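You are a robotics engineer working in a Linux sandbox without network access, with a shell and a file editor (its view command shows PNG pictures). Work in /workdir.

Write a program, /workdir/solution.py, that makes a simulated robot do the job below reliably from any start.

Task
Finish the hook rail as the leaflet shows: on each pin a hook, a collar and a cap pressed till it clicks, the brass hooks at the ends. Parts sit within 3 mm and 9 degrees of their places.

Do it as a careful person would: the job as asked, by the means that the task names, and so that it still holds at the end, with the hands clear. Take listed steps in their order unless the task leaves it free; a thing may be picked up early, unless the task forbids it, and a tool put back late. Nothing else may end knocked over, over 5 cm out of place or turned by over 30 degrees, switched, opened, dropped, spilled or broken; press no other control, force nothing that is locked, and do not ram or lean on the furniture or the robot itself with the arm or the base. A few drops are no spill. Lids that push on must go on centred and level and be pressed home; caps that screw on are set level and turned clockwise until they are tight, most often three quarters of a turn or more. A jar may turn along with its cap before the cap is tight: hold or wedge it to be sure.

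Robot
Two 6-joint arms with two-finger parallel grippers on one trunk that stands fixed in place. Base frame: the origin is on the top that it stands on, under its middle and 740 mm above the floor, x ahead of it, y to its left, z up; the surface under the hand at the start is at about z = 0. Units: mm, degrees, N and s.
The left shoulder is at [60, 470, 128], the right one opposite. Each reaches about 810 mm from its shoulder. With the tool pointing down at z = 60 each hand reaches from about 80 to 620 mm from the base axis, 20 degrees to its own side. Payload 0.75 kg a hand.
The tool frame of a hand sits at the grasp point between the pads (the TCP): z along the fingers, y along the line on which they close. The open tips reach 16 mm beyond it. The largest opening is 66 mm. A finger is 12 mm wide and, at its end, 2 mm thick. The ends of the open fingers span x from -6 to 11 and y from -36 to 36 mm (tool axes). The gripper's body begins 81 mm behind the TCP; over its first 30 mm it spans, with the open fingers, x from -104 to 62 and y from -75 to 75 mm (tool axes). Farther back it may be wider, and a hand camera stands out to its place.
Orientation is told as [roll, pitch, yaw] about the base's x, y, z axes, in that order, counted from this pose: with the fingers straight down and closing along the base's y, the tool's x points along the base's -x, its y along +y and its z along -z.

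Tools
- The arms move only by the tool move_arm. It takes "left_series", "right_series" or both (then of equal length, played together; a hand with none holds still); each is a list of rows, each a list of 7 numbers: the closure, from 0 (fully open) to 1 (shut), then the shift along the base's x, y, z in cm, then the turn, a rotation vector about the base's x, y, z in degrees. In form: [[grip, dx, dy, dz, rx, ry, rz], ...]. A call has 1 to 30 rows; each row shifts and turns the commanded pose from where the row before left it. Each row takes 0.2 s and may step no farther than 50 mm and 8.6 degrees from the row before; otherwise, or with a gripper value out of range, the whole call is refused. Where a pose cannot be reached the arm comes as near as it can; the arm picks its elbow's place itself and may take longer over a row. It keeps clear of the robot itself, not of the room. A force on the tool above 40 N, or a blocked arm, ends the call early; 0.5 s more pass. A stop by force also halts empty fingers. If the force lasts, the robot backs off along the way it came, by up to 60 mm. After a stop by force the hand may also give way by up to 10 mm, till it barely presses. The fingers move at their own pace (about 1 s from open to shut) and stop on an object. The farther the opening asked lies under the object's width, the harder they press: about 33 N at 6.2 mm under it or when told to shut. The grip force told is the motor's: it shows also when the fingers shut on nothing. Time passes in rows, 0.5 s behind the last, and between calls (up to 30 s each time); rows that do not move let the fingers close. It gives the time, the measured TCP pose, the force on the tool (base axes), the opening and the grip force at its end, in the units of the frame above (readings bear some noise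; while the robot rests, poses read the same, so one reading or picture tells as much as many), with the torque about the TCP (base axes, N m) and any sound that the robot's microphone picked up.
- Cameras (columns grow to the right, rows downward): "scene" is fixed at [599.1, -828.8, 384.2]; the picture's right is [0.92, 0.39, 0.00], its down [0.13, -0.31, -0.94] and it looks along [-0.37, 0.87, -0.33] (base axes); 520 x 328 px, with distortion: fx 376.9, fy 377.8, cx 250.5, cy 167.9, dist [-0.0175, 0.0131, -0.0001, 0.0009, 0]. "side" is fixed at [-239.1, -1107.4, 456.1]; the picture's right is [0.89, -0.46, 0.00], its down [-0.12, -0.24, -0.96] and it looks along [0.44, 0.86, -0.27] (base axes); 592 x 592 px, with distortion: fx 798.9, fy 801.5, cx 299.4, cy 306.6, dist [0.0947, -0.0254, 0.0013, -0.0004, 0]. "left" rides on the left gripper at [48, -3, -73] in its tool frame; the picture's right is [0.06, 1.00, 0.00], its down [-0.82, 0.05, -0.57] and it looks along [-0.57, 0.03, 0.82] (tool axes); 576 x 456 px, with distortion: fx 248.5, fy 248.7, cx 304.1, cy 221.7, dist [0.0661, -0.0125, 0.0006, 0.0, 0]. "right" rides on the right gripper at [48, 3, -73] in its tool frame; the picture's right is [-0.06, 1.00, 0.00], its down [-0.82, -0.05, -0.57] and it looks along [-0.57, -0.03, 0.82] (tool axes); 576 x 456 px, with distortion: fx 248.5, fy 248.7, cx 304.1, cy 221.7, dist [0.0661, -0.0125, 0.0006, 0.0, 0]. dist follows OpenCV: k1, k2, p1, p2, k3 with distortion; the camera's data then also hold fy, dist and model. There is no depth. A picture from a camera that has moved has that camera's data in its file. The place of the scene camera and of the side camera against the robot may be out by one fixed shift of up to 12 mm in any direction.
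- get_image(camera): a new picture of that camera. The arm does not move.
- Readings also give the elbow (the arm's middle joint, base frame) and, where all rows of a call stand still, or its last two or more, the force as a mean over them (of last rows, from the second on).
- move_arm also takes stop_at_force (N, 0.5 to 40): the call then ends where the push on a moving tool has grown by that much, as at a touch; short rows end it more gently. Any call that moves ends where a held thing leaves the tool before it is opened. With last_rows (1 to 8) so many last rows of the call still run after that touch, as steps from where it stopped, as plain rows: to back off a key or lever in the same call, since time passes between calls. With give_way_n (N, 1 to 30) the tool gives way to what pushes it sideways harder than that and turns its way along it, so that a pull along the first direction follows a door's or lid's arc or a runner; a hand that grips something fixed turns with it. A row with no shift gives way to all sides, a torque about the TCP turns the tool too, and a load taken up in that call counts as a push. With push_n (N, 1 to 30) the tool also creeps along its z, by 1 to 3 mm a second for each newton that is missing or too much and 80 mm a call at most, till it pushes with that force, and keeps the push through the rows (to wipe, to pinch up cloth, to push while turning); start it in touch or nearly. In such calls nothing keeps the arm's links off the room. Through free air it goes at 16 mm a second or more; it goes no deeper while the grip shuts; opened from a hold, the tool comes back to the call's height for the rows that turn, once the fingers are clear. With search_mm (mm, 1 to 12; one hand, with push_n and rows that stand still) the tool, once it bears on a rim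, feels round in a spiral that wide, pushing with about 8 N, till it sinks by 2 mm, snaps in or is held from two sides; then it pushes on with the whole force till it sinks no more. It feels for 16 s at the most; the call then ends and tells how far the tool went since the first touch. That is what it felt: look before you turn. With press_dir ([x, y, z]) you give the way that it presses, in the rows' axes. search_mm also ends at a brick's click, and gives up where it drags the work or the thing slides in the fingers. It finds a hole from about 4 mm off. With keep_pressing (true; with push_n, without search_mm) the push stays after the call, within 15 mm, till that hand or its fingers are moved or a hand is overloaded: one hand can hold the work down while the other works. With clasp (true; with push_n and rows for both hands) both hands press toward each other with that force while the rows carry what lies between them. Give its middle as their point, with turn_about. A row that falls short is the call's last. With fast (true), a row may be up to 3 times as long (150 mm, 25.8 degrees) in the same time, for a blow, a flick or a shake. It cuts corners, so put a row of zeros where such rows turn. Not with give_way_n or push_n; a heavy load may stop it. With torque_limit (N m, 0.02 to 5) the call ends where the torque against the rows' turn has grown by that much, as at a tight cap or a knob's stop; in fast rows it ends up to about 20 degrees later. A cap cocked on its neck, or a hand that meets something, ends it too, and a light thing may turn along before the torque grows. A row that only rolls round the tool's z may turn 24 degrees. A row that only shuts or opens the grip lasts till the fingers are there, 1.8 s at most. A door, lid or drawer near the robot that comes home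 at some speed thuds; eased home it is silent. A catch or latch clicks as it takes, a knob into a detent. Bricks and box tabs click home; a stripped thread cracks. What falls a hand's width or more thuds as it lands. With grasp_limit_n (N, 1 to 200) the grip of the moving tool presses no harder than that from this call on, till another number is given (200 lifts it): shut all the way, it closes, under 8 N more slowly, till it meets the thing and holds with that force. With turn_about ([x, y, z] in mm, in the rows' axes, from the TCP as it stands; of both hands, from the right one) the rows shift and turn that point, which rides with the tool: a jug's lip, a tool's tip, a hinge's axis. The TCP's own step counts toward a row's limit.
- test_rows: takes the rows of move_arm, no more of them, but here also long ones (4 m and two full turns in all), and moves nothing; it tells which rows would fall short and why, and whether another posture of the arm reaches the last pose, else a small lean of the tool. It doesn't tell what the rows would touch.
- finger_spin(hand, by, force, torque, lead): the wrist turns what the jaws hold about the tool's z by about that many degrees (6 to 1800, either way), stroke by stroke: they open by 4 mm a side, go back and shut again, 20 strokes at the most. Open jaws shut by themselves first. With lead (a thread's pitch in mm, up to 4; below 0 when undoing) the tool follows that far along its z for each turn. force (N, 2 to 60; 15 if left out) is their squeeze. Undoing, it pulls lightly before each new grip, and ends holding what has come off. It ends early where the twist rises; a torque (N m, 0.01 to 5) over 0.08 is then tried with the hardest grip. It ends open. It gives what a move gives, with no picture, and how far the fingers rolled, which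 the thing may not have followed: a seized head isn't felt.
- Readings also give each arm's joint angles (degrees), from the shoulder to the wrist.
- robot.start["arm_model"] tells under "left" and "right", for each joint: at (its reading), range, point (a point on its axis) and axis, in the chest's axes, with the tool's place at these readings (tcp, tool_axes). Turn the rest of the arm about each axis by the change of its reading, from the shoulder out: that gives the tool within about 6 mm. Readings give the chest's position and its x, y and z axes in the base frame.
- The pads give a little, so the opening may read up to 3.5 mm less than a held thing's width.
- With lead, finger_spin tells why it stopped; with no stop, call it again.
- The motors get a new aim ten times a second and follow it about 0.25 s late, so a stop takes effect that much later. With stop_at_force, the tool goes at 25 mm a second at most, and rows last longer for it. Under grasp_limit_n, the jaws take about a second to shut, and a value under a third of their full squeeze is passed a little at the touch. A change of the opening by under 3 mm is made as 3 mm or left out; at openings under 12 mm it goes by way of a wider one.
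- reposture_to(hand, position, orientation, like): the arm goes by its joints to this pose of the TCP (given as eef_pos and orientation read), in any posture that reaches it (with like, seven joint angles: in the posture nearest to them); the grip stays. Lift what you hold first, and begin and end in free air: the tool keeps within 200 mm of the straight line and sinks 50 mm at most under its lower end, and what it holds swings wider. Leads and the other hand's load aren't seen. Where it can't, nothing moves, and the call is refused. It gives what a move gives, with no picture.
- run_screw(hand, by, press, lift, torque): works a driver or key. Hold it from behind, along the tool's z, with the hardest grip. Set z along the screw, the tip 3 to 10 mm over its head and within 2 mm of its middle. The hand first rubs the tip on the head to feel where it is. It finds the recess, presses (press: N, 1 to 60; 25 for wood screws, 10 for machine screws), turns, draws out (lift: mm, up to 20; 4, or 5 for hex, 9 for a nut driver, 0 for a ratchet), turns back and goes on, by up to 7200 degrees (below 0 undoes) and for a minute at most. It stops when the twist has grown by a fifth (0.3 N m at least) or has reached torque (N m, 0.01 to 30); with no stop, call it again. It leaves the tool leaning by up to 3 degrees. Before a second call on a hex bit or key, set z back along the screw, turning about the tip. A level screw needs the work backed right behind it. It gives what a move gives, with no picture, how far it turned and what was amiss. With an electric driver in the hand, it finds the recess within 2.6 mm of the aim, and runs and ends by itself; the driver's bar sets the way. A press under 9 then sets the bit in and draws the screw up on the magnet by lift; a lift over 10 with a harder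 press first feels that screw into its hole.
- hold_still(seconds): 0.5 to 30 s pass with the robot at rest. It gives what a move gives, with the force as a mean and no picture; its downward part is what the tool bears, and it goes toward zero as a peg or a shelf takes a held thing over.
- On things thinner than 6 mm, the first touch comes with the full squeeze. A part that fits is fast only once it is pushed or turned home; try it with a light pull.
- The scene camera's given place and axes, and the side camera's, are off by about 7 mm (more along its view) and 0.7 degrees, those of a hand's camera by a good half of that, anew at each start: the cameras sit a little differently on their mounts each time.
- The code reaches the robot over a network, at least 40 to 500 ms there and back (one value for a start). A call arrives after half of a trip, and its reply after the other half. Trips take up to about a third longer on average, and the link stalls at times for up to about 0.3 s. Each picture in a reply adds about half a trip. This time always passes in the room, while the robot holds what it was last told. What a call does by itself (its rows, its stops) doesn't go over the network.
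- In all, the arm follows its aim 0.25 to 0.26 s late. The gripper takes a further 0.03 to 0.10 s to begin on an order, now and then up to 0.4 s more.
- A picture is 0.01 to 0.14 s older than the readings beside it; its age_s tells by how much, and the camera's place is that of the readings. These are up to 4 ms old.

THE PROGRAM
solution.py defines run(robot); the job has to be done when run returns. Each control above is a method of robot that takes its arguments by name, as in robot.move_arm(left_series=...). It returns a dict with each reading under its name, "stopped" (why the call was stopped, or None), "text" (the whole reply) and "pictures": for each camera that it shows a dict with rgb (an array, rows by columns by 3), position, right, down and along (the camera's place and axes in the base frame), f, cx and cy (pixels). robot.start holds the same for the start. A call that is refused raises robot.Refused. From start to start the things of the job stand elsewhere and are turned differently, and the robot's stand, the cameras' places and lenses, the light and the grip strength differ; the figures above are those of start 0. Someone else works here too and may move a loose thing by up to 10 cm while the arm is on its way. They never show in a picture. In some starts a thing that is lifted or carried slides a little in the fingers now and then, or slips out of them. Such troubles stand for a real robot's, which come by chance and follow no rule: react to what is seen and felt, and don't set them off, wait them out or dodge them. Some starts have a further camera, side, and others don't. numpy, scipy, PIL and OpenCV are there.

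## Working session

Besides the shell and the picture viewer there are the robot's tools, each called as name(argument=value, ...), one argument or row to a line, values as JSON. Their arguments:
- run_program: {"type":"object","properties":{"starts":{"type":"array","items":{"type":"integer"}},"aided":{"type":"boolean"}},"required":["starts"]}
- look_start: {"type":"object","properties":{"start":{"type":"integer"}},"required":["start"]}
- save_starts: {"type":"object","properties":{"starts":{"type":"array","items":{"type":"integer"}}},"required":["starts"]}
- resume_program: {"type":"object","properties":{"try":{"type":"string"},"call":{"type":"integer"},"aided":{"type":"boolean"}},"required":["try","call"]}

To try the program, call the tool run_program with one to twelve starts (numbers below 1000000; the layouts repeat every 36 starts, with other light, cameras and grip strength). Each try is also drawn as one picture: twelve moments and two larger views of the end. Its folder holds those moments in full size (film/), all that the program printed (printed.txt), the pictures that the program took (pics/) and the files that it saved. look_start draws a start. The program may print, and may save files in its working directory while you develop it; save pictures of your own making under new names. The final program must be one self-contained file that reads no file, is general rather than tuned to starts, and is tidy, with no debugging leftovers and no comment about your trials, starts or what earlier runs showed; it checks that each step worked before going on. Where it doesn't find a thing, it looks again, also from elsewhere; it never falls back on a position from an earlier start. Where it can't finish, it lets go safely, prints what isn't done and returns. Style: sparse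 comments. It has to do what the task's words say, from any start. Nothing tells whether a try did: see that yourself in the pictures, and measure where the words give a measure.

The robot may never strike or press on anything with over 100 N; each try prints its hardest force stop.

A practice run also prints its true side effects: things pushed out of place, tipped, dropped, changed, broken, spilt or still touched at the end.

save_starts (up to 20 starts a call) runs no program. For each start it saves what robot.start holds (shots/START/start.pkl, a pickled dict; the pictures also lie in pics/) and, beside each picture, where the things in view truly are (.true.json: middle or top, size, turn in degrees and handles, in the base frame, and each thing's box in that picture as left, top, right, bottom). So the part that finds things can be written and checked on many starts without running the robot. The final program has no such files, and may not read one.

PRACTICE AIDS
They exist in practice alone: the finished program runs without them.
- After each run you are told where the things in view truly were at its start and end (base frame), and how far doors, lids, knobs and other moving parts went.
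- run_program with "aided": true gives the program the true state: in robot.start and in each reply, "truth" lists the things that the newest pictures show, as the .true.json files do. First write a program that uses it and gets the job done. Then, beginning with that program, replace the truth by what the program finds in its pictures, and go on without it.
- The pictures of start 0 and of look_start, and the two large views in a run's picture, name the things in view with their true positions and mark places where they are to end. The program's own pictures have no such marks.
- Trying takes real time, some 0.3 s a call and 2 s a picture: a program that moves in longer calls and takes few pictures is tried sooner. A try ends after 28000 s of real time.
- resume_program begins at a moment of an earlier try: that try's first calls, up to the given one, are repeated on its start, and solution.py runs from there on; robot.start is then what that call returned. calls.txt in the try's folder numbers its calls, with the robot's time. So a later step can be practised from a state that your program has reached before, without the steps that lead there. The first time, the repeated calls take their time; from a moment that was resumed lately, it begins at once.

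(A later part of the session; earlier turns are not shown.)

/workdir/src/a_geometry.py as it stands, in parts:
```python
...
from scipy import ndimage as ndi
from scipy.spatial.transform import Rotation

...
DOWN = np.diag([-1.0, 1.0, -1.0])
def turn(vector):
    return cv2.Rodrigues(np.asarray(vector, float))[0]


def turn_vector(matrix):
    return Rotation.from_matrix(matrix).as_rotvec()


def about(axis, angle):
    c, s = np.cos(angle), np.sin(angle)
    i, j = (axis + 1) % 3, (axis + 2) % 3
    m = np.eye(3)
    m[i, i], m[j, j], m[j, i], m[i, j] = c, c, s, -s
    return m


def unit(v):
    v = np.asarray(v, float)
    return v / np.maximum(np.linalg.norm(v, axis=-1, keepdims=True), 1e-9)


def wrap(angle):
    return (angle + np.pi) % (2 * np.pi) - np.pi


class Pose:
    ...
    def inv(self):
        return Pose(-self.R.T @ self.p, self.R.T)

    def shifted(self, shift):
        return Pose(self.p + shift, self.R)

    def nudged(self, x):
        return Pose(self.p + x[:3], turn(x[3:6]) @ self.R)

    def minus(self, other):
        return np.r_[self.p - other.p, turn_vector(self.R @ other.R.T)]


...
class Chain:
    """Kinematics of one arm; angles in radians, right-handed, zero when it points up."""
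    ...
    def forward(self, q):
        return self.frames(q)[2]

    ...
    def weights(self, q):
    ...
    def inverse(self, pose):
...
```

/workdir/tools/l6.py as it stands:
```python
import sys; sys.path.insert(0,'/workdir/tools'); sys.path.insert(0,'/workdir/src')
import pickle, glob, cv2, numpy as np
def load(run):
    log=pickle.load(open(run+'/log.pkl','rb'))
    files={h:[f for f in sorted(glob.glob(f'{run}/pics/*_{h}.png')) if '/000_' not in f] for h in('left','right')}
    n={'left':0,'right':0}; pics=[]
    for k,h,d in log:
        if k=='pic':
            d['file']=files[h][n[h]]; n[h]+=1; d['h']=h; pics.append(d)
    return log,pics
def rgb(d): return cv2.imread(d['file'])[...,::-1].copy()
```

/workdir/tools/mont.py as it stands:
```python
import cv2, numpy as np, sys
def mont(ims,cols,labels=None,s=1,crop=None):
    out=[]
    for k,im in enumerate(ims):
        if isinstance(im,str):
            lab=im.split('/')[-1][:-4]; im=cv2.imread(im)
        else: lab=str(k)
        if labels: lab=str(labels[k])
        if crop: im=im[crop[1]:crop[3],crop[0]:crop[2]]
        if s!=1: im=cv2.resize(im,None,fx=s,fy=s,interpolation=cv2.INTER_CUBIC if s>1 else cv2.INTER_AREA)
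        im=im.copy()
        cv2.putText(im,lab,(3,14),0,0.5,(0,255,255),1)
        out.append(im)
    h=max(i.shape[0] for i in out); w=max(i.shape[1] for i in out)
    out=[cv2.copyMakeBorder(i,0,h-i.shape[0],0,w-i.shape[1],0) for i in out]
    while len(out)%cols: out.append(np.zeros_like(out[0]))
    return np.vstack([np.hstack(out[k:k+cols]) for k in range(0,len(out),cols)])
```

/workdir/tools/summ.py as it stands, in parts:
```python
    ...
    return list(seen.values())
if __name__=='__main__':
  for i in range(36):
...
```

View /tmp/m.png

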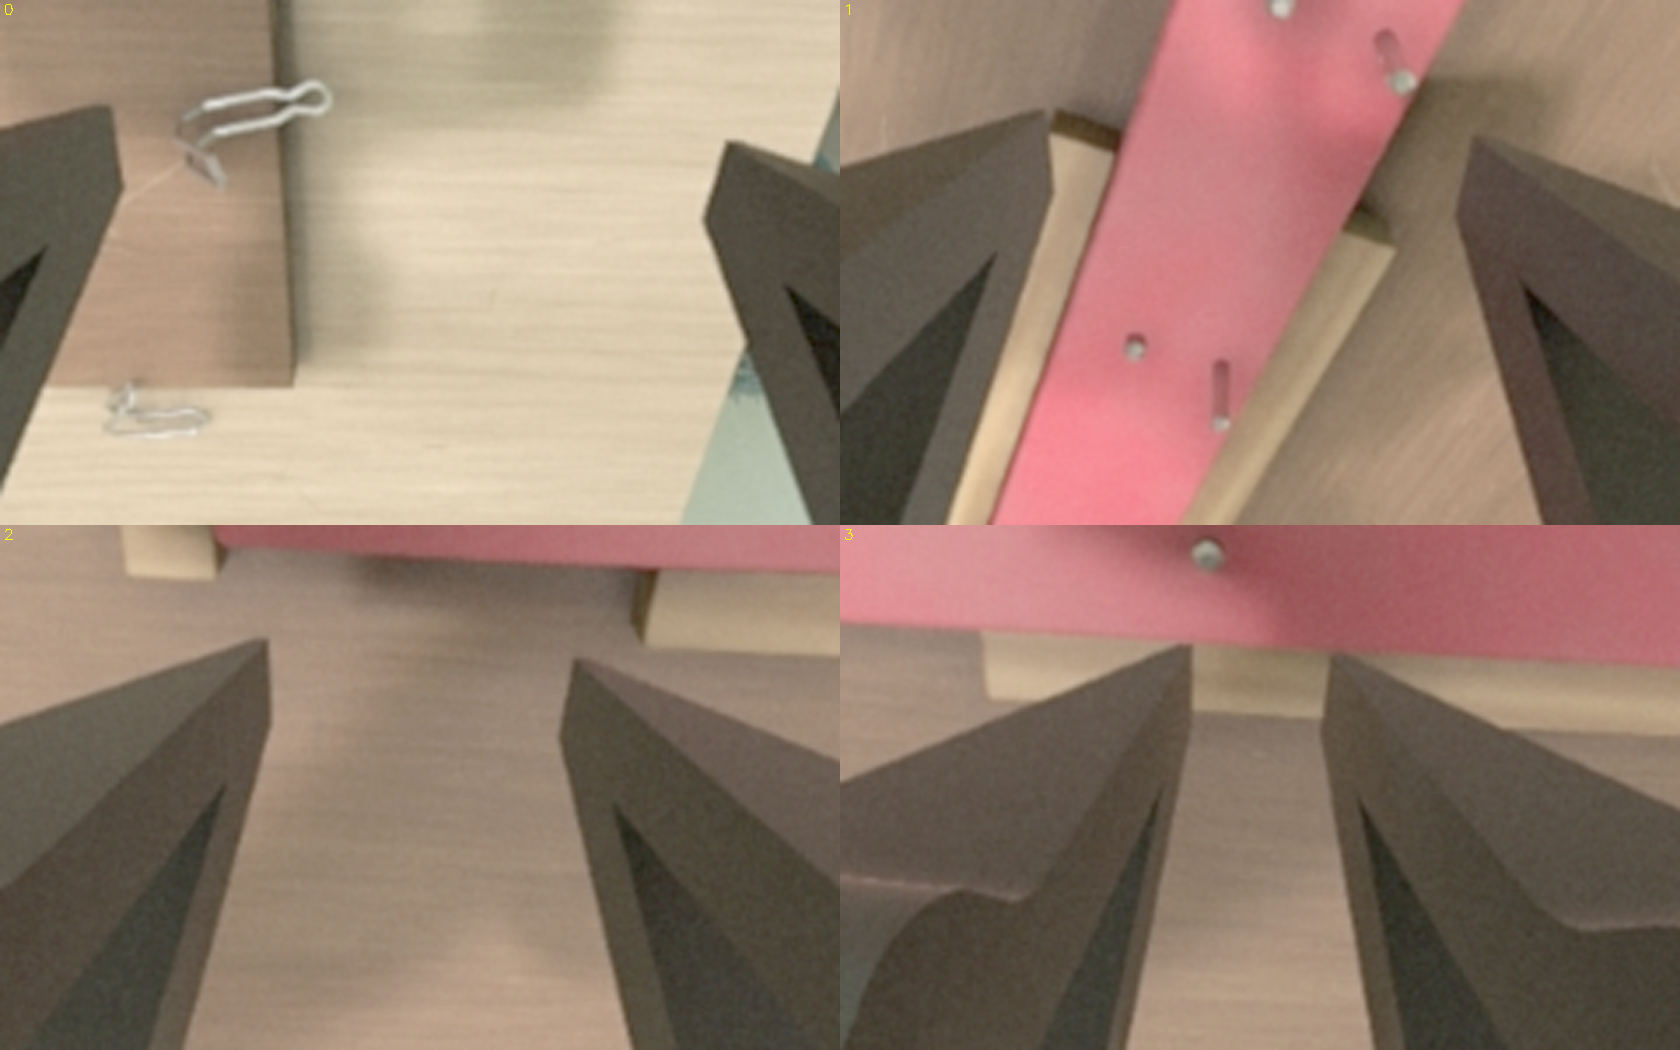

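```bash
cd /workdir; python - <<'E'
import sys; sys.path.insert(0,'tools')
from l6 import *
from a_geometry import *
np.set_printoptions(precision=3,suppress=True,linewidth=200)
for i in (0,3,5,22):
    s=pickle.load(open(f'shots/{i}/start.pkl','rb'))
    for h in('left','right'):
        R=Rotation.from_euler('xyz',s[h+'_orientation'],degrees=True).as_matrix()@DOWN
        T=Pose(s[h+'_eef_pos'],R); p=s['pictures'][h]
        C=Pose(p['position'],np.array([p['right'],p['down'],p['along']]).T)
        M=T.inv()@C
        print(i,h,M.p,np.degrees(turn_vector(M.R)),s['arm_model'][h]['point'][1],s['chest position'],p['f'],p['cx'],p['dist'])
print(s['arm_model']['left']); print(s.keys())
E
cat shots/3/pics/000_scene.true.json | head -c 900
```

```text
0 left [ 46.933  -3.616 -72.343] [-27.994 -26.456  83.724] [60.0, 470.0, 0.0] [0.0, 0.2, 128.1] 248.5 304.1 [ 0.066 -0.013  0.001  0.     0.   ]
0 right [ 47.276   3.101 -72.771] [-26.765 -28.552  90.232] [60.0, -470.0, 0.0] [0.0, 0.2, 128.1] 248.5 304.1 [ 0.066 -0.013  0.001  0.     0.   ]
3 left [ 48.502  -2.424 -72.593] [-28.131 -26.378  83.56 ] [60.0, 470.0, 0.0] [-0.1, 0.1, 128.0] 248.5 304.1 [ 0.066 -0.013  0.001  0.     0.   ]
3 right [ 47.971   2.657 -72.87 ] [-26.915 -28.479  90.19 ] [60.0, -470.0, 0.0] [-0.1, 0.1, 128.0] 248.5 304.1 [ 0.066 -0.013  0.001  0.     0.   ]
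5 left [ 46.734  -2.115 -72.426] [-28.183 -26.493  83.614] [60.0, 470.0, 0.0] [-0.0, -0.0, 128.0] 248.5 304.1 [ 0.066 -0.013  0.001  0.     0.   ]
5 right [ 47.854   3.319 -72.752] [-26.974 -28.526  90.244] [60.0, -470.0, 0.0] [-0.0, -0.0, 128.0] 248.5 304.1 [ 0.066 -0.013  0.001  0.     0.   ]
22 left [ 47.901  -2.125 -72.394] [-28.185 -26.53   83.548] [60.0, 470.0, 0.0] [-0.1, -0.1, 128.1] 248.5 304.1 [ 0.066 -0.013  0.001  0.     0.   ]
22 right [ 48.204   2.802 -72.781] [-26.92  -28.666  90.135] [60.0, -470.0, 0.0] [-0.1, -0.1, 128.1] 248.5 304.1 [ 0.066 -0.013  0.001  0.     0.   ]
{'at': [63.75, 45.56, 0.0, 17.62, 0.11, 117.58, 63.65], 'range': [[-175.0, 175.0], [-104.0, 70.0], [0.0, 0.0], [2.0, 178.0], [-175.0, 175.0], [-105.0, 126.0], [-175.0, 175.0]], 'point': [[60.0, 470.0, -48.0], [60.0, 470.0, 0.0], [60.0, 470.0, 0.0], [173.2, 240.5, 167.6], [252.1, 80.4, 257.8], [291.6, 0.4, 302.9], [290.8, 1.6, 198.2]], 'axis': [[0.0, 0.0, -1.0], [0.8969, 0.4423, 0.0], [0.0, 0.0, 0.0], [0.8969, 0.4423, 0.0], [-0.3947, 0.8004, -0.4512], [0.8972, 0.4416, -0.0016], [0.0073, -0.0111, 0.9999]], 'slides': [False, False, False, False, False, False, False], 'tcp': [290.2, 2.6, 103.2], 'tool_axes': [[-1.0, 0.0018, 0.0065], [0.0019, 0.9999, 0.0111], [-0.0065, 0.0111, -0.9999]]}
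dict_keys(['stopped', 'text', 'time_s', 'left_eef_pos', 'left_orientation', 'left_contact_force', 'left_wrist_torque', 'left_finger_gap', 'left_grip_force', 'left_joint angles', 'left_elbow', 'right_eef_pos', 'right_orientation', 'right_contact_force', 'right_wrist_torque', 'right_finger_gap', 'right_grip_force', 'right_joint angles', 'right_elbow', 'chest position', 'chest axes', 'pictures', 'arm_model'])
{"time_s": 0.0, "things": [{"name": "tall brass hook", "centre": [309.0, 410.0, 47.0], "size": [13.0, 45.0, 59.0], "yaw": -90.0, "tilt": 0, "foot_top_z": [18.0, 76.0], "box": [145, 160, 160, 182]}, {"name": "metal collar", "centre": [535.0, -224.0, 5.0], "size": [15.0, 15.0, 9.0], "yaw": 105.0, "tilt": 180, "foot_top_z": [0.0, 9.0]}, {"name": "short steel hook", "centre": [401.0, 495.0, 38.0], "size": [13.0, 45.0, 41.0], "yaw": 14.0, "tilt": 0, "foot_top_z": [18.0, 58.0], "box": [158, 154, 170, 167]}, {"name": "metal collar", "centre": [465.0, -260.0, 23.0], "size": [15.0, 15.0, 9.0], "yaw": -90.0, "tilt": 0, "foot_top_z": [18.0, 27.0], "box": [419, 235, 428, 242]}, {"name": "short steel hook", "centre": [532.0, 450.0, 12.0], "size": [13.0, 45.0, 41.0], "yaw": -172.0, "tilt": 107, "foot_top_z": [-8.0, 32.0], "box": [203, 159, 215, 165]}, {"name": "metal collar", "centre": [524.0, -272.0,
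```

```bash
cd /workdir; python - <<'E'
import sys; sys.path.insert(0,'tools')
from l6 import *
from a_geometry import *
np.set_printoptions(precision=3,suppress=True,linewidth=200)
A={'left':[],'right':[]}
for run in sorted(glob.glob('runs/006*')):
    log,pics=load(run)
    for d in pics:
        h=d['h']; s=d['r']
        R=Rotation.from_euler('xyz',s[h+'_orientation'],degrees=True).as_matrix()@DOWN
        T=Pose(s[h+'_eef_pos'],R); p=d['pic']
        C=Pose(p['position'],np.array([p['right'],p['down'],p['along']]).T)
        M=T.inv()@C
        A[h].append(np.r_[M.p,np.degrees(turn_vector(M.R)),np.array(s['chest position'])])
for h in A:
    a=np.array(A[h]); print(h,np.median(a,0),a.std(0)); print(turn(np.radians(np.median(a,0)[3:6])).T)
    print(a[:8])
E
```

```text
left [ 47.543  -2.937 -72.398 -28.095 -26.427  83.606  -0.1    -0.1   128.   ] [0.914 0.75  0.725 0.069 0.067 0.06  0.099 0.078 0.09 ]
[[ 0.06   0.998 -0.   ]
 [-0.817  0.049 -0.575]
 [-0.574  0.035  0.818]]
[[ 47.868  -3.79  -72.459 -28.076 -26.43   83.525   0.1    -0.1   128.   ]
 [ 48.281  -3.816 -72.284 -28.139 -26.402  83.588   0.1    -0.1   128.   ]
 [ 47.067  -3.696 -72.267 -28.033 -26.394  83.569   0.1    -0.1   128.   ]
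 [ 46.908  -2.133 -72.824 -28.072 -26.414  83.536   0.1    -0.1   128.   ]
 [ 47.392  -2.251 -72.519 -28.076 -26.471  83.545   0.1    -0.1   128.   ]
 [ 46.558  -2.548 -72.53  -28.066 -26.432  83.578   0.1    -0.1   128.   ]
 [ 47.369  -3.836 -72.662 -27.978 -26.387  83.548   0.1    -0.1   128.   ]
 [ 48.012  -3.526 -72.319 -28.026 -26.368  83.564   0.1    -0.1   128.   ]]
right [ 47.697   2.804 -72.767 -26.893 -28.513  90.192  -0.1    -0.1   128.   ] [0.367 0.41  0.231 0.073 0.067 0.054 0.102 0.078 0.089]
[[-0.059  0.998 -0.   ]
 [-0.817 -0.049 -0.575]
 [-0.574 -0.034  0.818]]
[[ 47.577   2.857 -72.703 -26.871 -28.522  90.107   0.1    -0.1   128.   ]
 [ 47.699   2.362 -72.643 -26.907 -28.503  90.085   0.1    -0.1   128.   ]
 [ 47.983   2.502 -72.828 -26.93  -28.46   90.14    0.1    -0.1   128.   ]
 [ 48.05    3.201 -72.827 -26.812 -28.518  90.131   0.1    -0.1   128.   ]
 [ 47.94    3.025 -72.83  -26.904 -28.554  90.133   0.1    -0.1   128.   ]
 [ 47.869   2.773 -72.683 -26.893 -28.468  90.136   0.1    -0.1   128.   ]
 [ 47.898   2.74  -72.362 -26.99  -28.522  90.143   0.1    -0.1   128.   ]
 [ 47.712   2.241 -72.655 -26.865 -28.481  90.088   0.1    -0.1   128.   ]]
```

```bash
cd /workdir; python - <<'E'
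import sys; sys.path.insert(0,'tools')
from l6 import *
from a_geometry import *
np.set_printoptions(precision=2,suppress=True,linewidth=200)
for run in sorted(glob.glob('runs/006*'))[:5]:
    log,pics=load(run)
    for h,sg in(('left',1),('right',-1)):
        ch=Chain([60,470*sg,128]); A=[];y=[];E=[];E2=[]
        for d in pics:
            if d['h']!=h: continue
            s=d['r']
            R=Rotation.from_euler('xyz',s[h+'_orientation'],degrees=True).as_matrix()@DOWN
            T=Pose(s[h+'_eef_pos'],R); p=d['pic']
            A.append(np.c_[R,np.eye(3)]); y.append(p['position']-T.p)
            q=np.radians(np.array(s[h+'_joint angles'])[[0,1,3,4,5,6]])*([-1,1,1,-1,1,-1] if sg>0 else 1)
            F=ch.forward(q); E.append(T.minus(F)); E2.append(p['position']-F([47.6,-2.85*sg,-72.7]))
        A=np.vstack(A); y=np.concatenate(y); x0=np.r_[47.6,-2.85*sg,-72.7,0,0,0]
        x=x0+np.linalg.solve(A.T@A+np.diag([0,0,100,0,0,0]),A.T@(y-A@x0))
        E=np.array(E);E2=np.array(E2)
        print(run[-2:],h[0],x,(y-A@x).reshape(-1,3).std(0),'eef-fk',E[:,:3].mean(0),E[:,:3].std(0),np.degrees(E[:,3:].mean(0)),'cam-fk',E2.mean(0),E2.std(0))
E
```

```text
18 l [ 47.7   -2.88 -72.7   -0.52  -0.82  -0.34] [0.17 0.18 0.24] eef-fk [ 0.02 -0.01  0.03] [0.16 0.22 0.26] [-0.01 -0.02  0.04] cam-fk [-0.54 -0.85 -0.37] [0.2 0.2 0.2]
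18 r [ 47.71   2.82 -72.7    0.2   -0.36   0.07] [0.15 0.18 0.17] eef-fk [0.13 0.04 0.07] [0.2  0.2  0.31] [ 0.01 -0.03 -0.06] cam-fk [ 0.24 -0.31  0.09] [0.24 0.17 0.31]
19 l [ 47.67  -2.85 -72.7    0.79  -0.72  -0.15] [0.18 0.13 0.29] eef-fk [ 0.12 -0.08  0.05] [0.27 0.24 0.31] [-0.02 -0.02  0.03] cam-fk [ 0.88 -0.78 -0.15] [0.19 0.18 0.39]
19 r [ 47.71   2.94 -72.7    0.4    0.25   0.14] [0.11 0.23 0.17] eef-fk [ 0.03 -0.01 -0.04] [0.2  0.27 0.25] [ 0.01 -0.02 -0.04] cam-fk [0.34 0.3  0.07] [0.15 0.19 0.29]
22 l [ 47.76  -2.83 -72.7    0.04   0.92  -0.21] [0.16 0.23 0.44] eef-fk [ 0.    0.08 -0.04] [0.21 0.2  0.31] [ 0.01 -0.    0.07] cam-fk [-0.01  1.   -0.29] [0.2  0.18 0.32]
22 r [ 47.73   2.85 -72.7   -0.46   0.15   0.06] [0.14 0.18 0.15] eef-fk [0.11 0.06 0.04] [0.24 0.24 0.27] [ 0.01 -0.01 -0.05] cam-fk [-0.44  0.21  0.07] [0.23 0.18 0.22]
26 l [ 47.72  -2.81 -72.7   -0.86  -0.32  -0.19] [0.19 0.13 0.15] eef-fk [ 0.14 -0.06  0.12] [0.21 0.21 0.34] [-0.01 -0.03  0.04] cam-fk [-0.79 -0.35 -0.12] [0.21 0.19 0.29]
26 r [ 47.64   2.91 -72.7   -0.01  -0.37   0.22] [0.17 0.17 0.27] eef-fk [ 0.11 -0.01  0.05] [0.22 0.19 0.26] [ 0.02 -0.02 -0.05] cam-fk [ 0.04 -0.35  0.23] [0.23 0.21 0.35]
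t3 l [ 47.67  -2.87 -72.7   -0.81   0.24  -0.18] [0.15 0.18 0.26] eef-fk [ 0.06 -0.07  0.08] [0.21 0.27 0.3 ] [-0.01 -0.02  0.05] cam-fk [-0.81  0.17 -0.16] [0.17 0.27 0.29]
t3 r [ 47.72   2.82 -72.7   -0.29  -0.31   0.1 ] [0.17 0.15 0.14] eef-fk [0.05 0.08 0.13] [0.28 0.25 0.28] [ 0.02 -0.03 -0.04] cam-fk [-0.36 -0.26  0.19] [0.17 0.21 0.31]
```

```bash
cd /workdir; cat > src/b_calibration.py <<'E'


def sample(image, pixels):
    pixels = np.asarray(pixels, np.float32)
    flat = pixels.reshape(-1, 2)
    values = ndi.map_coordinates(image, [flat[:, 1], flat[:, 0]], order=1, mode="nearest")
    return values.reshape(pixels.shape[:-1])


def blur(image, sigma):
    return cv2.GaussianBlur(image, (0, 0), sigma)


def disc(size):
    return cv2.getStructuringElement(cv2.MORPH_ELLIPSE, (size, size))


def slopes(function, x, steps):
    y = function(x)
    return y, np.array([(function(x + s * e) - y) / s for s, e in zip(steps, np.eye(len(x)))]).T


def fit(misses, x0, information, steps, start=None, rounds=6):
    """Robust Gauss-Newton with a Gaussian prior; misses are in units of their noise."""
    x = x0.copy() if start is None else start.copy()
    for k in range(rounds):
        r, J = slopes(misses, x, steps)
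        w = 1 / (1 + (r / 2) ** 2) if k or start is not None else np.ones(len(r))
        normal = information + J.T @ (J * w[:, None])
        step = np.linalg.solve(normal, information @ (x0 - x) - J.T @ (w * r))
        x += step
        if step @ normal @ step < 0.01 and k:
            break
    return x, normal


class View:
    """One picture of a hand camera; pose is where that camera is believed to have been."""

    def __init__(self, picture, side, q, gap):
        self.side, self.q, self.gap = side, q, gap
        self.rgb = blur(picture["rgb"].astype(np.float32), 0.5)
        self.focal = np.array([picture["f"], picture.get("fy", picture["f"])])
        self.centre = np.array([picture["cx"], picture["cy"]])
        self.dist = np.array(picture.get("dist", np.zeros(5)), float)
        self.size = np.array(self.rgb.shape[1::-1])
        self.light = self.rgb.mean(2)
        R, G, B = self.rgb.transpose(2, 0, 1)
        self.red = (R - G) / (R + G + 20)
        self.warm = (R - B) / (R + B + 20)
        self.pose = self.mount = self.hidden = None

    def project(self, points, pose=None):
        pose = pose or self.pose
        local = (np.asarray(points, float) - pose.p) @ pose.R
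        xy = local[..., :2] / np.maximum(local[..., 2:], 1.0)
        r2 = np.minimum((xy ** 2).sum(-1, keepdims=True), 3.0)
        k1, k2, p1, p2, k3 = self.dist
        shear = 2 * xy[..., :1] * xy[..., 1:] * [p1, p2] + (r2 + 2 * xy ** 2) * [p2, p1]
        return (xy * (1 + r2 * (k1 + r2 * (k2 + r2 * k3))) + shear) * self.focal + self.centre

    def rays(self, pixels):
        pixels = np.asarray(pixels, float)
        seen = (pixels - self.centre) / self.focal
        xy = seen.copy()
        for _ in range(6):
            ray = np.concatenate([xy, np.ones_like(xy[..., :1])], -1)
            xy = xy + seen - (self.project(ray * 100, Pose()) - self.centre) / self.focal
        return unit(ray) @ self.pose.R.T

    def on_level(self, pixels, z):
        rays = self.rays(pixels)
        return self.pose.p + rays * ((z - self.pose.p[2]) / np.minimum(rays[..., 2:], -0.05))

    def shows(self, pixels, border=3):
        inside = ((pixels > border) & (pixels < self.size - 1 - border)).all(-1)
        if self.hidden is None:
            return inside
        return inside & (sample(self.hidden, pixels) < 0.5)

    def normals(self, points, along, outward, pose=None):
        pixels = self.project(points, pose)
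        across = unit(self.project(points + along, pose) - pixels)[:, ::-1] * [-1, 1]
        facing = ((self.project(points + outward, pose) - pixels) * across).sum(1)
        return pixels, across * np.sign(facing)[:, None]

    def steps(self, image, pixels, normals, reach):
        """Places of a step in the image along each normal, with the levels before and after."""
        s = np.arange(-reach - 3, reach + 3.01, 0.25)
        line = pixels[:, None] + normals[:, None] * s[:, None]
        profile = sample(image, line)
        inner, outer = profile[:, :6].mean(1), profile[:, -6:].mean(1)
        share = (profile - outer[:, None]) / (inner - outer + 1e-6)[:, None]
        offset = s[0] - 0.125 + 0.25 * np.clip(1.6 * share - 0.3, 0, 1).sum(1)
        clean = (np.abs(share - (s < offset[:, None])) * (np.abs(s - offset[:, None]) > 2.5)).max(1)
        usable = self.shows(line).all(1) & (clean < 0.4)
        return pixels + normals * offset[:, None], inner, outer, usable


class Calibration:
    """Kalman filter over each arm's joint offsets, flex and camera mount, and the rail's place."""
    ARM = np.r_[np.radians([1.0, 1.0, 1.0, 2.0, 2.0, 3.5, 0.05, 0.05]), [0.7] * 3,
                [3.5] * 3, np.radians([0.5] * 3)]
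    SHAKE = np.r_[0.15, 0.15, 0.25, np.radians([0.05] * 3)]

    def __init__(self, chains):
        self.chains = chains
        n = len(self.ARM)
        self.slots = {"left": np.arange(n), "right": np.arange(n, 2 * n)}
        self.x = np.zeros(2 * n + 3)
        self.P = np.diag(np.r_[self.ARM, self.ARM, 30.0, 30.0, 0.1] ** 2)

    def own(self, side, x=None):
        return (self.x if x is None else x)[self.slots[side]]

    def bias(self, side, q, x=None):
        own = self.own(side, x)
        return own[:6] + np.r_[0, own[6:8], 0, 0, 0] * self.chains[side].weights(q)

    def tool(self, side, q, x=None):
        return self.chains[side].forward(q + self.bias(side, q, x)).shifted(self.own(side, x)[8:11])

    def joints(self, side, pose):
        q = self.chains[side].inverse(pose.shifted(-self.own(side)[8:11]))
        return q - self.bias(side, q - self.bias(side, q))

    def mount(self, side, x=None):
        sign = 1 if side == "left" else -1
        nominal = Pose([47.7, -2.85 * sign, -72.7], about(2, np.pi / 2 - 0.06 * sign) @ about(0, -0.6119))
        return nominal.nudged(self.own(side, x)[11:])

    def rail(self, x=None):
        x = self.x if x is None else x
        return Pose([x[-3], x[-2], RAIL_TOP], about(2, x[-1]))

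    def place(self, view):
        view.mount = self.mount(view.side)
        view.pose = self.tool(view.side, view.q) @ view.mount

    def state(self, view):
        """The part of the state that bears on a view, with that view's own small error added."""
        used = np.r_[self.slots[view.side], -3, -2, -1]
        x0 = np.r_[self.x[used], np.zeros(6)]
        P = block_diag(self.P[np.ix_(used, used)], np.diag(self.SHAKE ** 2))

        def poses(y):
            x = self.x.copy()
            x[used] = y[:-6]
            mount = self.mount(view.side, x)
            return (self.tool(view.side, view.q, x) @ mount).nudged(y[-6:]), mount, self.rail(x)
        return used, x0, P, poses

    def update(self, view, gather, reaches):
        """gather(camera, mount, rail, reach) measures and returns the misses as a function."""
        used, x0, P, poses = self.state(view)
        steps, y = 1e-3 * np.r_[self.ARM, 1, 1, 0.01, self.SHAKE], None
        for reach in reaches:
            misses = gather(*poses(x0 if y is None else y), reach)
            if misses is None:
                return False
            y, normal = fit(lambda z: misses(*poses(z)), x0, np.linalg.inv(P), steps, y)
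        gain = self.P[:, used] @ np.linalg.inv(P[:-6, :-6])
        self.x = self.x + gain @ (y - x0)[:-6]
        self.P = self.P + gain @ (np.linalg.inv(normal) - P)[:-6, :-6] @ gain.T
        self.P = (self.P + self.P.T) / 2
        view.pose, view.mount, _ = poses(y)
        return True
E
python - <<'E'
import sys; sys.path.insert(0,'/workdir/src')
from a_geometry import *
np.set_printoptions(precision=4,suppress=True)
for sg,v in((1,[-28.095,-26.427,83.606]),(-1,[-26.893,-28.513,90.192])):
    R=turn(np.radians(v)); N=about(2,np.pi/2-0.06*sg)@about(0,-0.6119); print(np.degrees(turn_vector(R@N.T)))
E
```

```text
[-0.0177 -0.0385 -0.0182]
[-0.0153 -0.046  -0.0312]
```

```bash
cd /workdir; sed -i 's/^from scipy.spatial.transform import Rotation/from scipy.linalg import block_diag\nfrom scipy.spatial.transform import Rotation/' src/a_geometry.py
cat > src/c_rail.py <<'E'


BOARD_TOP, RAIL_TOP = 18.0, 34.0
RAIL_HALF = np.array([23.37, 189.5])
PINS = np.array([[13.3, 80.35 * k, 20.0] for k in range(-2, 3)])
STUDS = PINS + [-20.1, 0, -14.7]


def red_patch(view):
    """Middle, turn and size of the largest red patch, taken to lie at the rail's height."""
    mask = ((view.red > 0.2) & (view.rgb[..., 0] > 40)).astype(np.uint8)
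    labels, count = ndi.label(cv2.morphologyEx(mask, cv2.MORPH_OPEN, disc(7)))
    best = None
    for k in range(1, count + 1):
        pixels = np.argwhere(labels == k)[::3, ::-1]
        points = view.on_level(pixels, RAIL_TOP)[:, :2]
        middle, size, angle = cv2.minAreaRect(points.astype(np.float32))
        if size[0] > size[1]:
            size, angle = size[::-1], angle + 90
        if 35 < size[0] < 65 and size[1] > 120 and (best is None or size[1] > best[2]):
            best = np.array(middle), wrap(np.radians(2 * angle)) / 2, size[1]
    return best


def pin_heads(view):
    """Centres of small grey spots on the red rail."""
    mask = ((view.red > 0.2) & (view.rgb[..., 0] > 40)).astype(np.uint8)
    near = cv2.dilate(cv2.morphologyEx(mask, cv2.MORPH_OPEN, np.ones((9, 9))), np.ones((17, 17)))
    dip = cv2.morphologyEx(view.warm, cv2.MORPH_BLACKHAT, disc(21))
    labels, _ = ndi.label((dip > 0.12) & (near > 0) & (view.rgb[..., 1] > 35))
    found = []
    for k, (rows, cols) in enumerate(ndi.find_objects(labels), 1):
        box = np.s_[rows.start - 3:rows.stop + 3, cols.start - 3:cols.stop + 3]
        corners = np.array([[cols.start, rows.start], [cols.stop, rows.stop]])
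        if np.ptp(corners, axis=0).max() > 24 or not view.shows(corners).all():
            continue
        spot, warm = labels[box] == k, view.warm[box]
        low = np.percentile(warm[spot], 15)
        high = np.percentile(warm[~ndi.binary_dilation(spot, iterations=2)], 30)
        if spot.sum() >= 6 and high - low > 0.12:
            weight = np.clip((0.7 - (warm - low) / (high - low)) / 0.45, 0, 1) * ndi.binary_dilation(spot)
            found.append(corners[0] - 3 + ndi.center_of_mass(weight)[::-1])
    return np.array(found).reshape(-1, 2)


def pair_up(expected, H, P, spots, noise=0.6):
    """Most likely pairing of expected pixels (slopes H, state covariance P) with spots."""
    def grow(pair):
        mean, C = expected.ravel().copy(), H @ P @ H.T
        pairs, score = [], 0.0
        while True:
            blocks = np.array([C[2 * i:2 * i + 2, 2 * i:2 * i + 2] for i in range(len(expected))])
            blocks += noise ** 2 * np.eye(2)
            d = spots[None] - mean.reshape(-1, 1, 2)
            far = np.einsum("isa,iab,isb->is", d, np.linalg.inv(blocks), d)
            gains = np.where(far < 16, 8 - far / 2 - np.log(np.linalg.det(blocks))[:, None] / 2, -99)
            for i, s in pairs:
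                gains[i], gains[:, s] = -99, -99
            i, s = pair if not pairs else np.unravel_index(gains.argmax(), gains.shape)
            if gains[i, s] < (0 if pairs else -9):
                return score, pairs
            pairs.append((i, s))
            score += gains[i, s]
            gain = C[:, 2 * i:2 * i + 2] @ np.linalg.inv(blocks[i])
            mean, C = mean + gain @ d[i, s], C - gain @ C[2 * i:2 * i + 2]
    seeds = np.argwhere(np.linalg.norm(expected[:, None] - spots, axis=2) < 70)
    return max([(0.0, [])] + [grow(tuple(seed)) for seed in seeds])[1]


def rail_edges(view, camera, rail, reach):
    """Points on the rail's outline: places on the rail, pixels and normals."""
    found = []
    for sign in (1, -1):
        outward = np.array([sign, 0.0, 0.0])
        local = outward * RAIL_HALF[0] + np.outer(np.arange(-180, 181, 6.0), [0, 1, 0])
        points = rail(local)
        if (camera.p - points[0]) @ rail.R @ outward > -3:
            continue
        pixels, normals = view.normals(points, rail.R[:, 1], rail.R @ outward, camera)
        edge, inner, outer, usable = view.steps(view.red, pixels, normals, reach)
        usable &= (inner > 0.22) & (outer < inner - 0.12) & ((points - camera.p) @ camera.R[:, 2] > 30)
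        usable &= sample(view.rgb[..., 0], edge + 3 * normals) > 45
        found.append(np.c_[local, edge, normals][usable])
    return np.vstack(found + [np.zeros((0, 7))])


def sight_rail(calibration, view, marks):
    """Refines the calibration by the rail's marks and edges; gives the marks that were seen."""
    _, x0, P, poses = calibration.state(view)

    def pixels(y):
        camera, _, rail = poses(y)
        return view.project(rail(marks), camera).ravel()
    expected, H = slopes(pixels, x0, 1e-2 * np.sqrt(np.diag(P)))
    spots = pin_heads(view)
    pairs = np.array(pair_up(expected.reshape(-1, 2), H, P, spots), int).reshape(-1, 2)
    seen, spots = marks[pairs[:, 0]], spots[pairs[:, 1]]
    unsure = np.sqrt(np.median(np.diag(H @ P @ H.T))) if len(marks) else 0.0
    if len(seen) < 3 and unsure > 4:
        return pairs[:0, 0]

    def gather(camera, mount, rail, reach):
        edges = rail_edges(view, camera, rail, reach) if reach else np.zeros((0, 7))
        noise = max(0.6, 0.2 * np.sqrt(len(edges)))

        def misses(camera, mount, rail):
            across = ((view.project(rail(edges[:, :3]), camera) - edges[:, 3:5]) * edges[:, 5:]).sum(1)
            return np.r_[(view.project(rail(seen), camera) - spots).ravel() / 0.35, across / noise]
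        return misses
    calibration.update(view, gather, (0, 4, 2))
    return pairs[:, 0]
E
cat > tools/lib.py <<'E'
import sys,glob
sys.path.insert(0,'/workdir/tools')
_src=''.join(open(f).read() for f in sorted(glob.glob('/workdir/src/*.py')))
exec(compile(_src,'/tmp/all.py','exec')); open('/tmp/all.py','w').write(_src)
from l6 import *
from mont import mont
np.set_printoptions(precision=2,suppress=True,linewidth=200)
def chains(): return {'left':Chain([60,470,128]),'right':Chain([60,-470,128])}
def view_of(d):
    return View(dict(d['pic'],rgb=rgb(d)),d['h'],d['q'],d['r'][d['h']+'_finger_gap'])
E
cat > /tmp/cal1.py <<'E'
import sys; sys.path.insert(0,'tools')
from lib import *
import time
out={}
for run in sorted(glob.glob('runs/006*')):
    log,pics=load(run); cal=Calibration(chains())
    rail=[t for d in pics for t in d['truth'] if 'rail' in t['name']][0]['centre']
    cal.x[-3:-1]=np.array(rail[:2])+[8,-10]
    t=time.time(); s=''
    for d in pics:
        if d['tag']!='rail': continue
        v=view_of(d); cal.place(v); p0=v.pose
        seen=sight_rail(cal,v,np.r_[PINS,STUDS])
        e=v.pose.minus(cal.tool(v.side,v.q)@v.mount)
        s+=' %d:%.1f'%(len(seen),np.linalg.norm(e[:3]))
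    print(run[-2:],s,round(time.time()-t,1),'rail',cal.x[-3:-1]-rail[:2],np.degrees(cal.x[-1]).round(2))
    for h in('left','right'):
        o=cal.own(h); print('    ',np.degrees(o[:8]),o[8:14],np.degrees(o[14:]))
    out[run]=(cal.x,cal.P)
print(np.sqrt(np.diag(cal.P))[:17]*np.r_[[57.3]*8,[1]*6,[57.3]*3])
pickle.dump(out,open('/tmp/cal.pkl','wb'))
E
python /tmp/cal1.py
```

```text
18  8:0.0 6:0.0 9:0.0 4:0.2 6:0.2 5:0.1 5:0.0 6:0.0 6:0.1 9:0.0 4:0.2 6:0.2 5:0.1 6:0.1 2.7 rail [ 2.35 -0.15] 0.32
     [ 1.06 -0.19  0.28 -2.63 -0.61 -1.88  0.   -0.01] [0.06 0.3  0.2  5.24 1.6  0.43] [-0.28  0.33 -0.06]
     [ 1.06  0.28 -0.33 -2.08 -1.4   0.54 -0.01 -0.01] [-0.06 -0.31 -0.02  0.45  2.05 -1.11] [ 0.2  -0.48  0.02]
19  6:0.0 6:0.1 9:0.1 4:0.2 6:0.4 4:0.1 5:0.1 6:0.0 6:0.0 5:0.0 4:0.3 7:0.2 3:0.1 3:0.0 2.8 rail [7.09 2.4 ] 0.3
     [-0.21  0.53 -0.52  1.3  -0.65 -2.69 -0.03 -0.01] [ 0.01 -0.41  0.09  0.04  2.58  1.39] [ 0.01  0.29 -0.09]
     [ 0.34  0.3  -0.34  0.01 -2.6   2.52 -0.02  0.01] [-0.01  0.4   0.01  4.42  1.97 -2.47] [ 0.3  -0.48 -0.01]
22  6:0.0 6:0.0 9:0.0 4:0.1 6:0.3 4:0.2 8:0.1 6:0.0 6:0.0 5:0.0 4:0.1 6:0.1 4:0.1 4:0.1 2.8 rail [-6.63 -0.33] 0.4
     [ 1.21  0.25 -0.32 -2.75  2.79  1.15  0.01  0.02] [0.07 1.   0.13 1.97 3.51 3.3 ] [ 0.13 -0.3  -0.08]
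     [ 0.63 -0.52  0.48 -0.14  0.22  0.16  0.02  0.  ] [-0.07 -1.   -0.09  5.39 -1.11  2.18] [-0.03 -0.41 -0.07]
26  6:0.0 6:0.0 9:0.0 4:0.1 6:0.1 4:0.1 6:0.1 6:0.0 6:0.1 8:0.1 4:0.1 6:0.1 5:0.1 5:0.1 2.7 rail [-1.28  1.72] 0.11
     [-1.11  0.96 -0.62  3.74  1.12 -0.01 -0.01 -0.03] [-0.03 -0.72  0.19  2.42  0.76  0.62] [ 0.15 -0.13  0.02]
     [ 0.18  0.38 -0.24 -0.04  0.04 -4.68 -0.01 -0.01] [ 0.03  0.71  0.22  4.53  1.15 -2.15] [ 0.13 -0.07 -0.15]
t3  6:0.0 6:0.0 10:0.0 4:0.1 6:0.3 5:0.1 7:0.1 6:0.0 6:0.1 8:0.0 4:0.2 7:0.1 2:0.2 3:0.0 2.7 rail [7.61 0.53] 0.07
     [-0.31  0.23 -0.27  0.88 -2.06  1.12  0.    0.  ] [-0.03  0.44  0.03 -0.08 -1.71  0.9 ] [0.12 0.01 0.05]
     [-0.5   0.26 -0.24  1.67 -2.09  4.77 -0.01 -0.01] [ 0.03 -0.45 -0.02 -1.42  1.31 -2.21] [ 0.04 -0.01  0.09]
30  8:0.0 6:0.0 10:0.0 4:0.2 6:0.2 6:0.1 4:0.0 6:0.0 6:0.0 8:0.1 4:0.1 6:0.1 4:0.2 5:0.1 2.7 rail [ 1.58 -1.96] -0.62
     [-0.84  0.37 -0.69  0.79 -1.14  0.35 -0.   -0.  ] [-0.06  0.01  0.03  9.21 -3.77 -5.44] [ 0.09 -0.05  0.26]
     [-0.53  0.23 -0.19  0.46  0.49 -1.94  0.01  0.02] [ 0.07 -0.01  0.13  3.17  0.11 -3.9 ] [-0.21 -0.29 -0.08]
35  8:0.0 6:0.0 10:0.1 4:0.1 6:0.1 5:0.1 7:0.1 6:0.0 6:0.0 7:0.1 4:0.1 6:0.1 5:0.2 5:0.1 2.5 rail [-0.74 -1.68] -0.08
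     [ 0.82 -0.54  0.25 -3.5  -0.28 -0.22  0.02 -0.03] [ 0.01  1.13 -0.03 -0.35  4.94 -0.53] [-0.32 -0.35 -0.13]
     [-0.76 -0.43  0.14  1.97  0.53 -0.35  0.02 -0.01] [-0.01 -1.14 -0.19 -1.26 -1.42  2.58] [ 0.26 -0.07  0.02]
t5  6:0.0 6:0.0 9:0.0 4:0.2 6:0.1 3:0.1 6:0.1 6:0.0 6:0.0 8:0.0 4:0.1 7:0.2 4:0.2 3:0.1 2.8 rail [-2.38  2.24] 0.1
     [-0.14  0.47 -0.69  0.54  1.62 -1.62 -0.   -0.02] [-0.03  1.34  0.04 -4.64 -0.89 -0.52] [-0.04 -0.2  -0.04]
     [-1.57 -0.44  0.2   5.22  0.29  2.73  0.01 -0.01] [ 0.03 -1.35  0.12  1.9   1.67 -2.44] [ 0.14 -0.05 -0.02]
t6  6:0.0 6:0.0 9:0.1 3:0.0 6:0.1 5:0.1 2:0.1 6:0.0 6:0.0 9:0.0 4:0.2 6:0.1 3:0.0 5:0.1 2.5 rail [-2.03  2.75] 0.29
     [-0.73  0.46 -0.07  3.05  1.12 -2.5   0.01 -0.02] [-0.01 -0.4   0.22  2.61 -3.45  2.2 ] [ 0.22 -0.07  0.04]
     [ 0.26  0.46 -0.45  0.61  0.02  3.36 -0.01 -0.02] [ 0.02  0.39  0.15 -0.58  1.29  1.96] [-0.13 -0.28  0.05]
t9  8:0.0 6:0.0 8:0.1 4:0.2 6:0.1 4:0.1 3:0.1 6:0.0 4:0.1 9:0.0 4:0.1 6:0.1 3:0.0 5:0.0 2.7 rail [ 3.12 -1.62] -0.03
     [ 0.28  0.2  -0.42 -1.4  -0.82 -1.7  -0.01  0.01] [ 0.02  0.02 -0.15  2.87 -2.42  1.05] [-0.   -0.12  0.05]
     [-0.02  0.2  -0.17 -0.29 -0.64  2.04  0.    0.  ] [-0.01 -0.02  0.13 -0.41 -3.02 -4.96] [-0.3   0.42  0.12]
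[0.11 0.39 0.37 0.07 0.14 0.51 0.02 0.04 0.7  0.65 0.66 0.2  0.46 0.7  0.06 0.07 0.49]
```

```bash
cd /workdir; cat > /tmp/v1.py <<'E'
import sys; sys.path.insert(0,'tools')
from lib import *
C=pickle.load(open('/tmp/cal.pkl','rb'))
ims=[];labs=[]
for run in sorted(glob.glob('runs/006*')):
    log,pics=load(run); cal=Calibration(chains()); cal.x,cal.P=C[run]
    n=0
    for d in pics:
        if d['h']!='right' or d['tag'] in('rail','survey'): continue
        v=view_of(d); cal.place(v)
        T=[t for t in d['truth'] if t['name']==d['tag']]
        tp=cal.tool('right',v.q).p
        t=min(T,key=lambda t:np.linalg.norm(np.array(t['centre'])[:2]-tp[:2]))
        if t['centre'][2]>18 and n>=2: continue
        n+=t['centre'][2]>18
        u=v.project(t['centre']).round().astype(int)
        im=cv2.copyMakeBorder(cv2.imread(d['file']),60,60,60,60,0)[u[1]+25:u[1]+95,u[0]+25:u[0]+95]
        if im.shape[:2]!=(70,70): continue
        ims.append(im); labs.append('%s t%d z%d'%(run[-2:],t['tilt'],t['centre'][2]))
print(len(ims))
cv2.imwrite('/tmp/m.png',mont(ims,10,labs,s=2.4))
E
python /tmp/v1.py
```

```text
48
```

View /tmp/m.png

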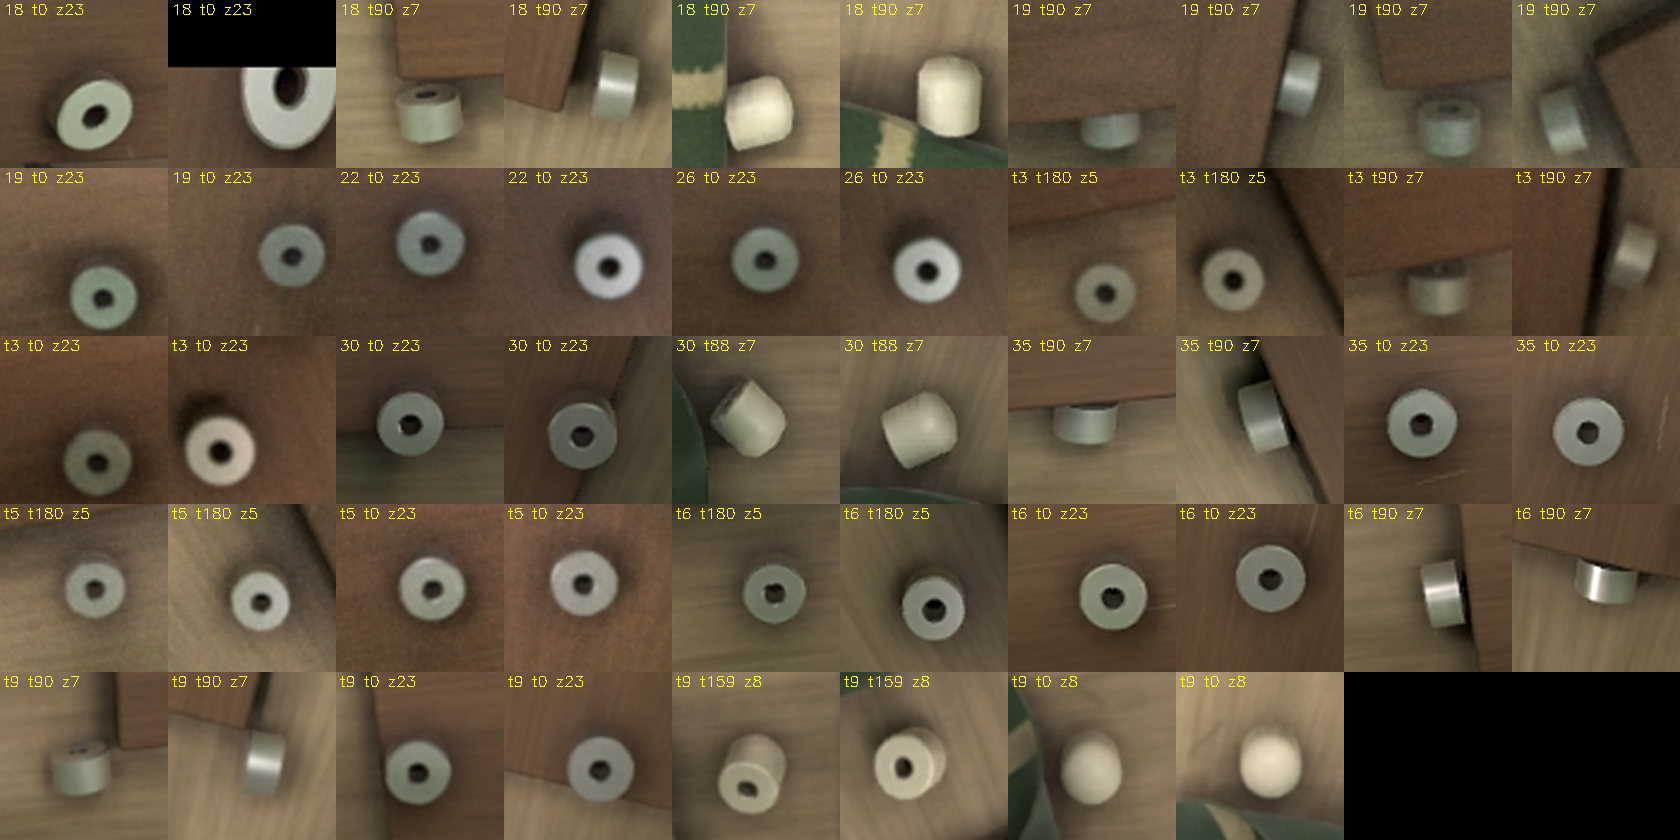

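```bash
cd /workdir; cat > /tmp/fg.py <<'E'
import sys; sys.path.insert(0,'tools')
from lib import *
from scipy.optimize import least_squares
C=pickle.load(open('/tmp/cal.pkl','rb'))
V=[]
runs=sorted(glob.glob('runs/006*'))
for ri,run in enumerate(runs):
    log,pics=load(run); cal=Calibration(chains()); cal.x,cal.P=C[run]
    for hi,h in enumerate(('left','right')):
        L=[d for d in pics if d['h']==h]
        for i in (0,2,3,4,8,9):
            v=view_of(L[i]); v.pose=cal.mount(h); v.m0=v.pose; v.k=2*ri+hi; v.ll=np.log(v.light+8); v.rgb=v.red=v.warm=None; V.append(v)
# model: A0,P1,P2,C0  (x,y-from-gap/2,z)
g0=np.array([[24,22,-20],[7,2,16],[7,0,16],[-3,0,16],[-9,2,-20]],float)
def pts(g,gap,sg):
    return (g+[0,gap/2,0])*[1,sg,1]
segs=[(1,0,0.06,0.7),(2,3,0.2,0.8),(3,4,0.08,0.8)]
def samples(g,gap):
    P=[];T=[];I=[]
    for sg in(1,-1):
        p=pts(g,gap,sg)
        for si,(a,b,t0,t1) in enumerate(segs):
            for t in np.linspace(t0,t1,8): P.append(p[a]+t*(p[b]-p[a])); T.append(unit(p[b]-p[a])); I.append(si)
    return np.array(P),np.array(T),np.array(I)
def measure(v,g,pose,reach):
    P,T,I=samples(g,v.gap)
    out=np.array([[1,0,0.5],[0,-1,0],[0,-1,0]])[I]*np.c_[np.ones(48),np.repeat([1,-1],24),np.ones(48)]
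    u,n=v.normals(P,T,out,pose)
    e,a,b,ok=v.steps(v.light,u,n,reach)
    return e,n,ok&(a<55)&(b>a*1.6+10)
if __name__=='__main__':
  ims=[]
  for v in V[:24]:
    im=cv2.resize(np.clip(v.light*1.5,0,255).astype(np.uint8)[130:330,130:490],None,fx=1.2,fy=1.2); im=cv2.cvtColor(im,8)
    P,T,I=samples(g0,v.gap)
    for u in (v.project(P)-[130,130])*1.2: cv2.circle(im,tuple(u.astype(int)),1,(0,0,255),-1)
    ims.append(im)
  cv2.imwrite('/tmp/m.png',mont(ims[:16],4))
E
python /tmp/fg.py
```

```text
(no output)
```

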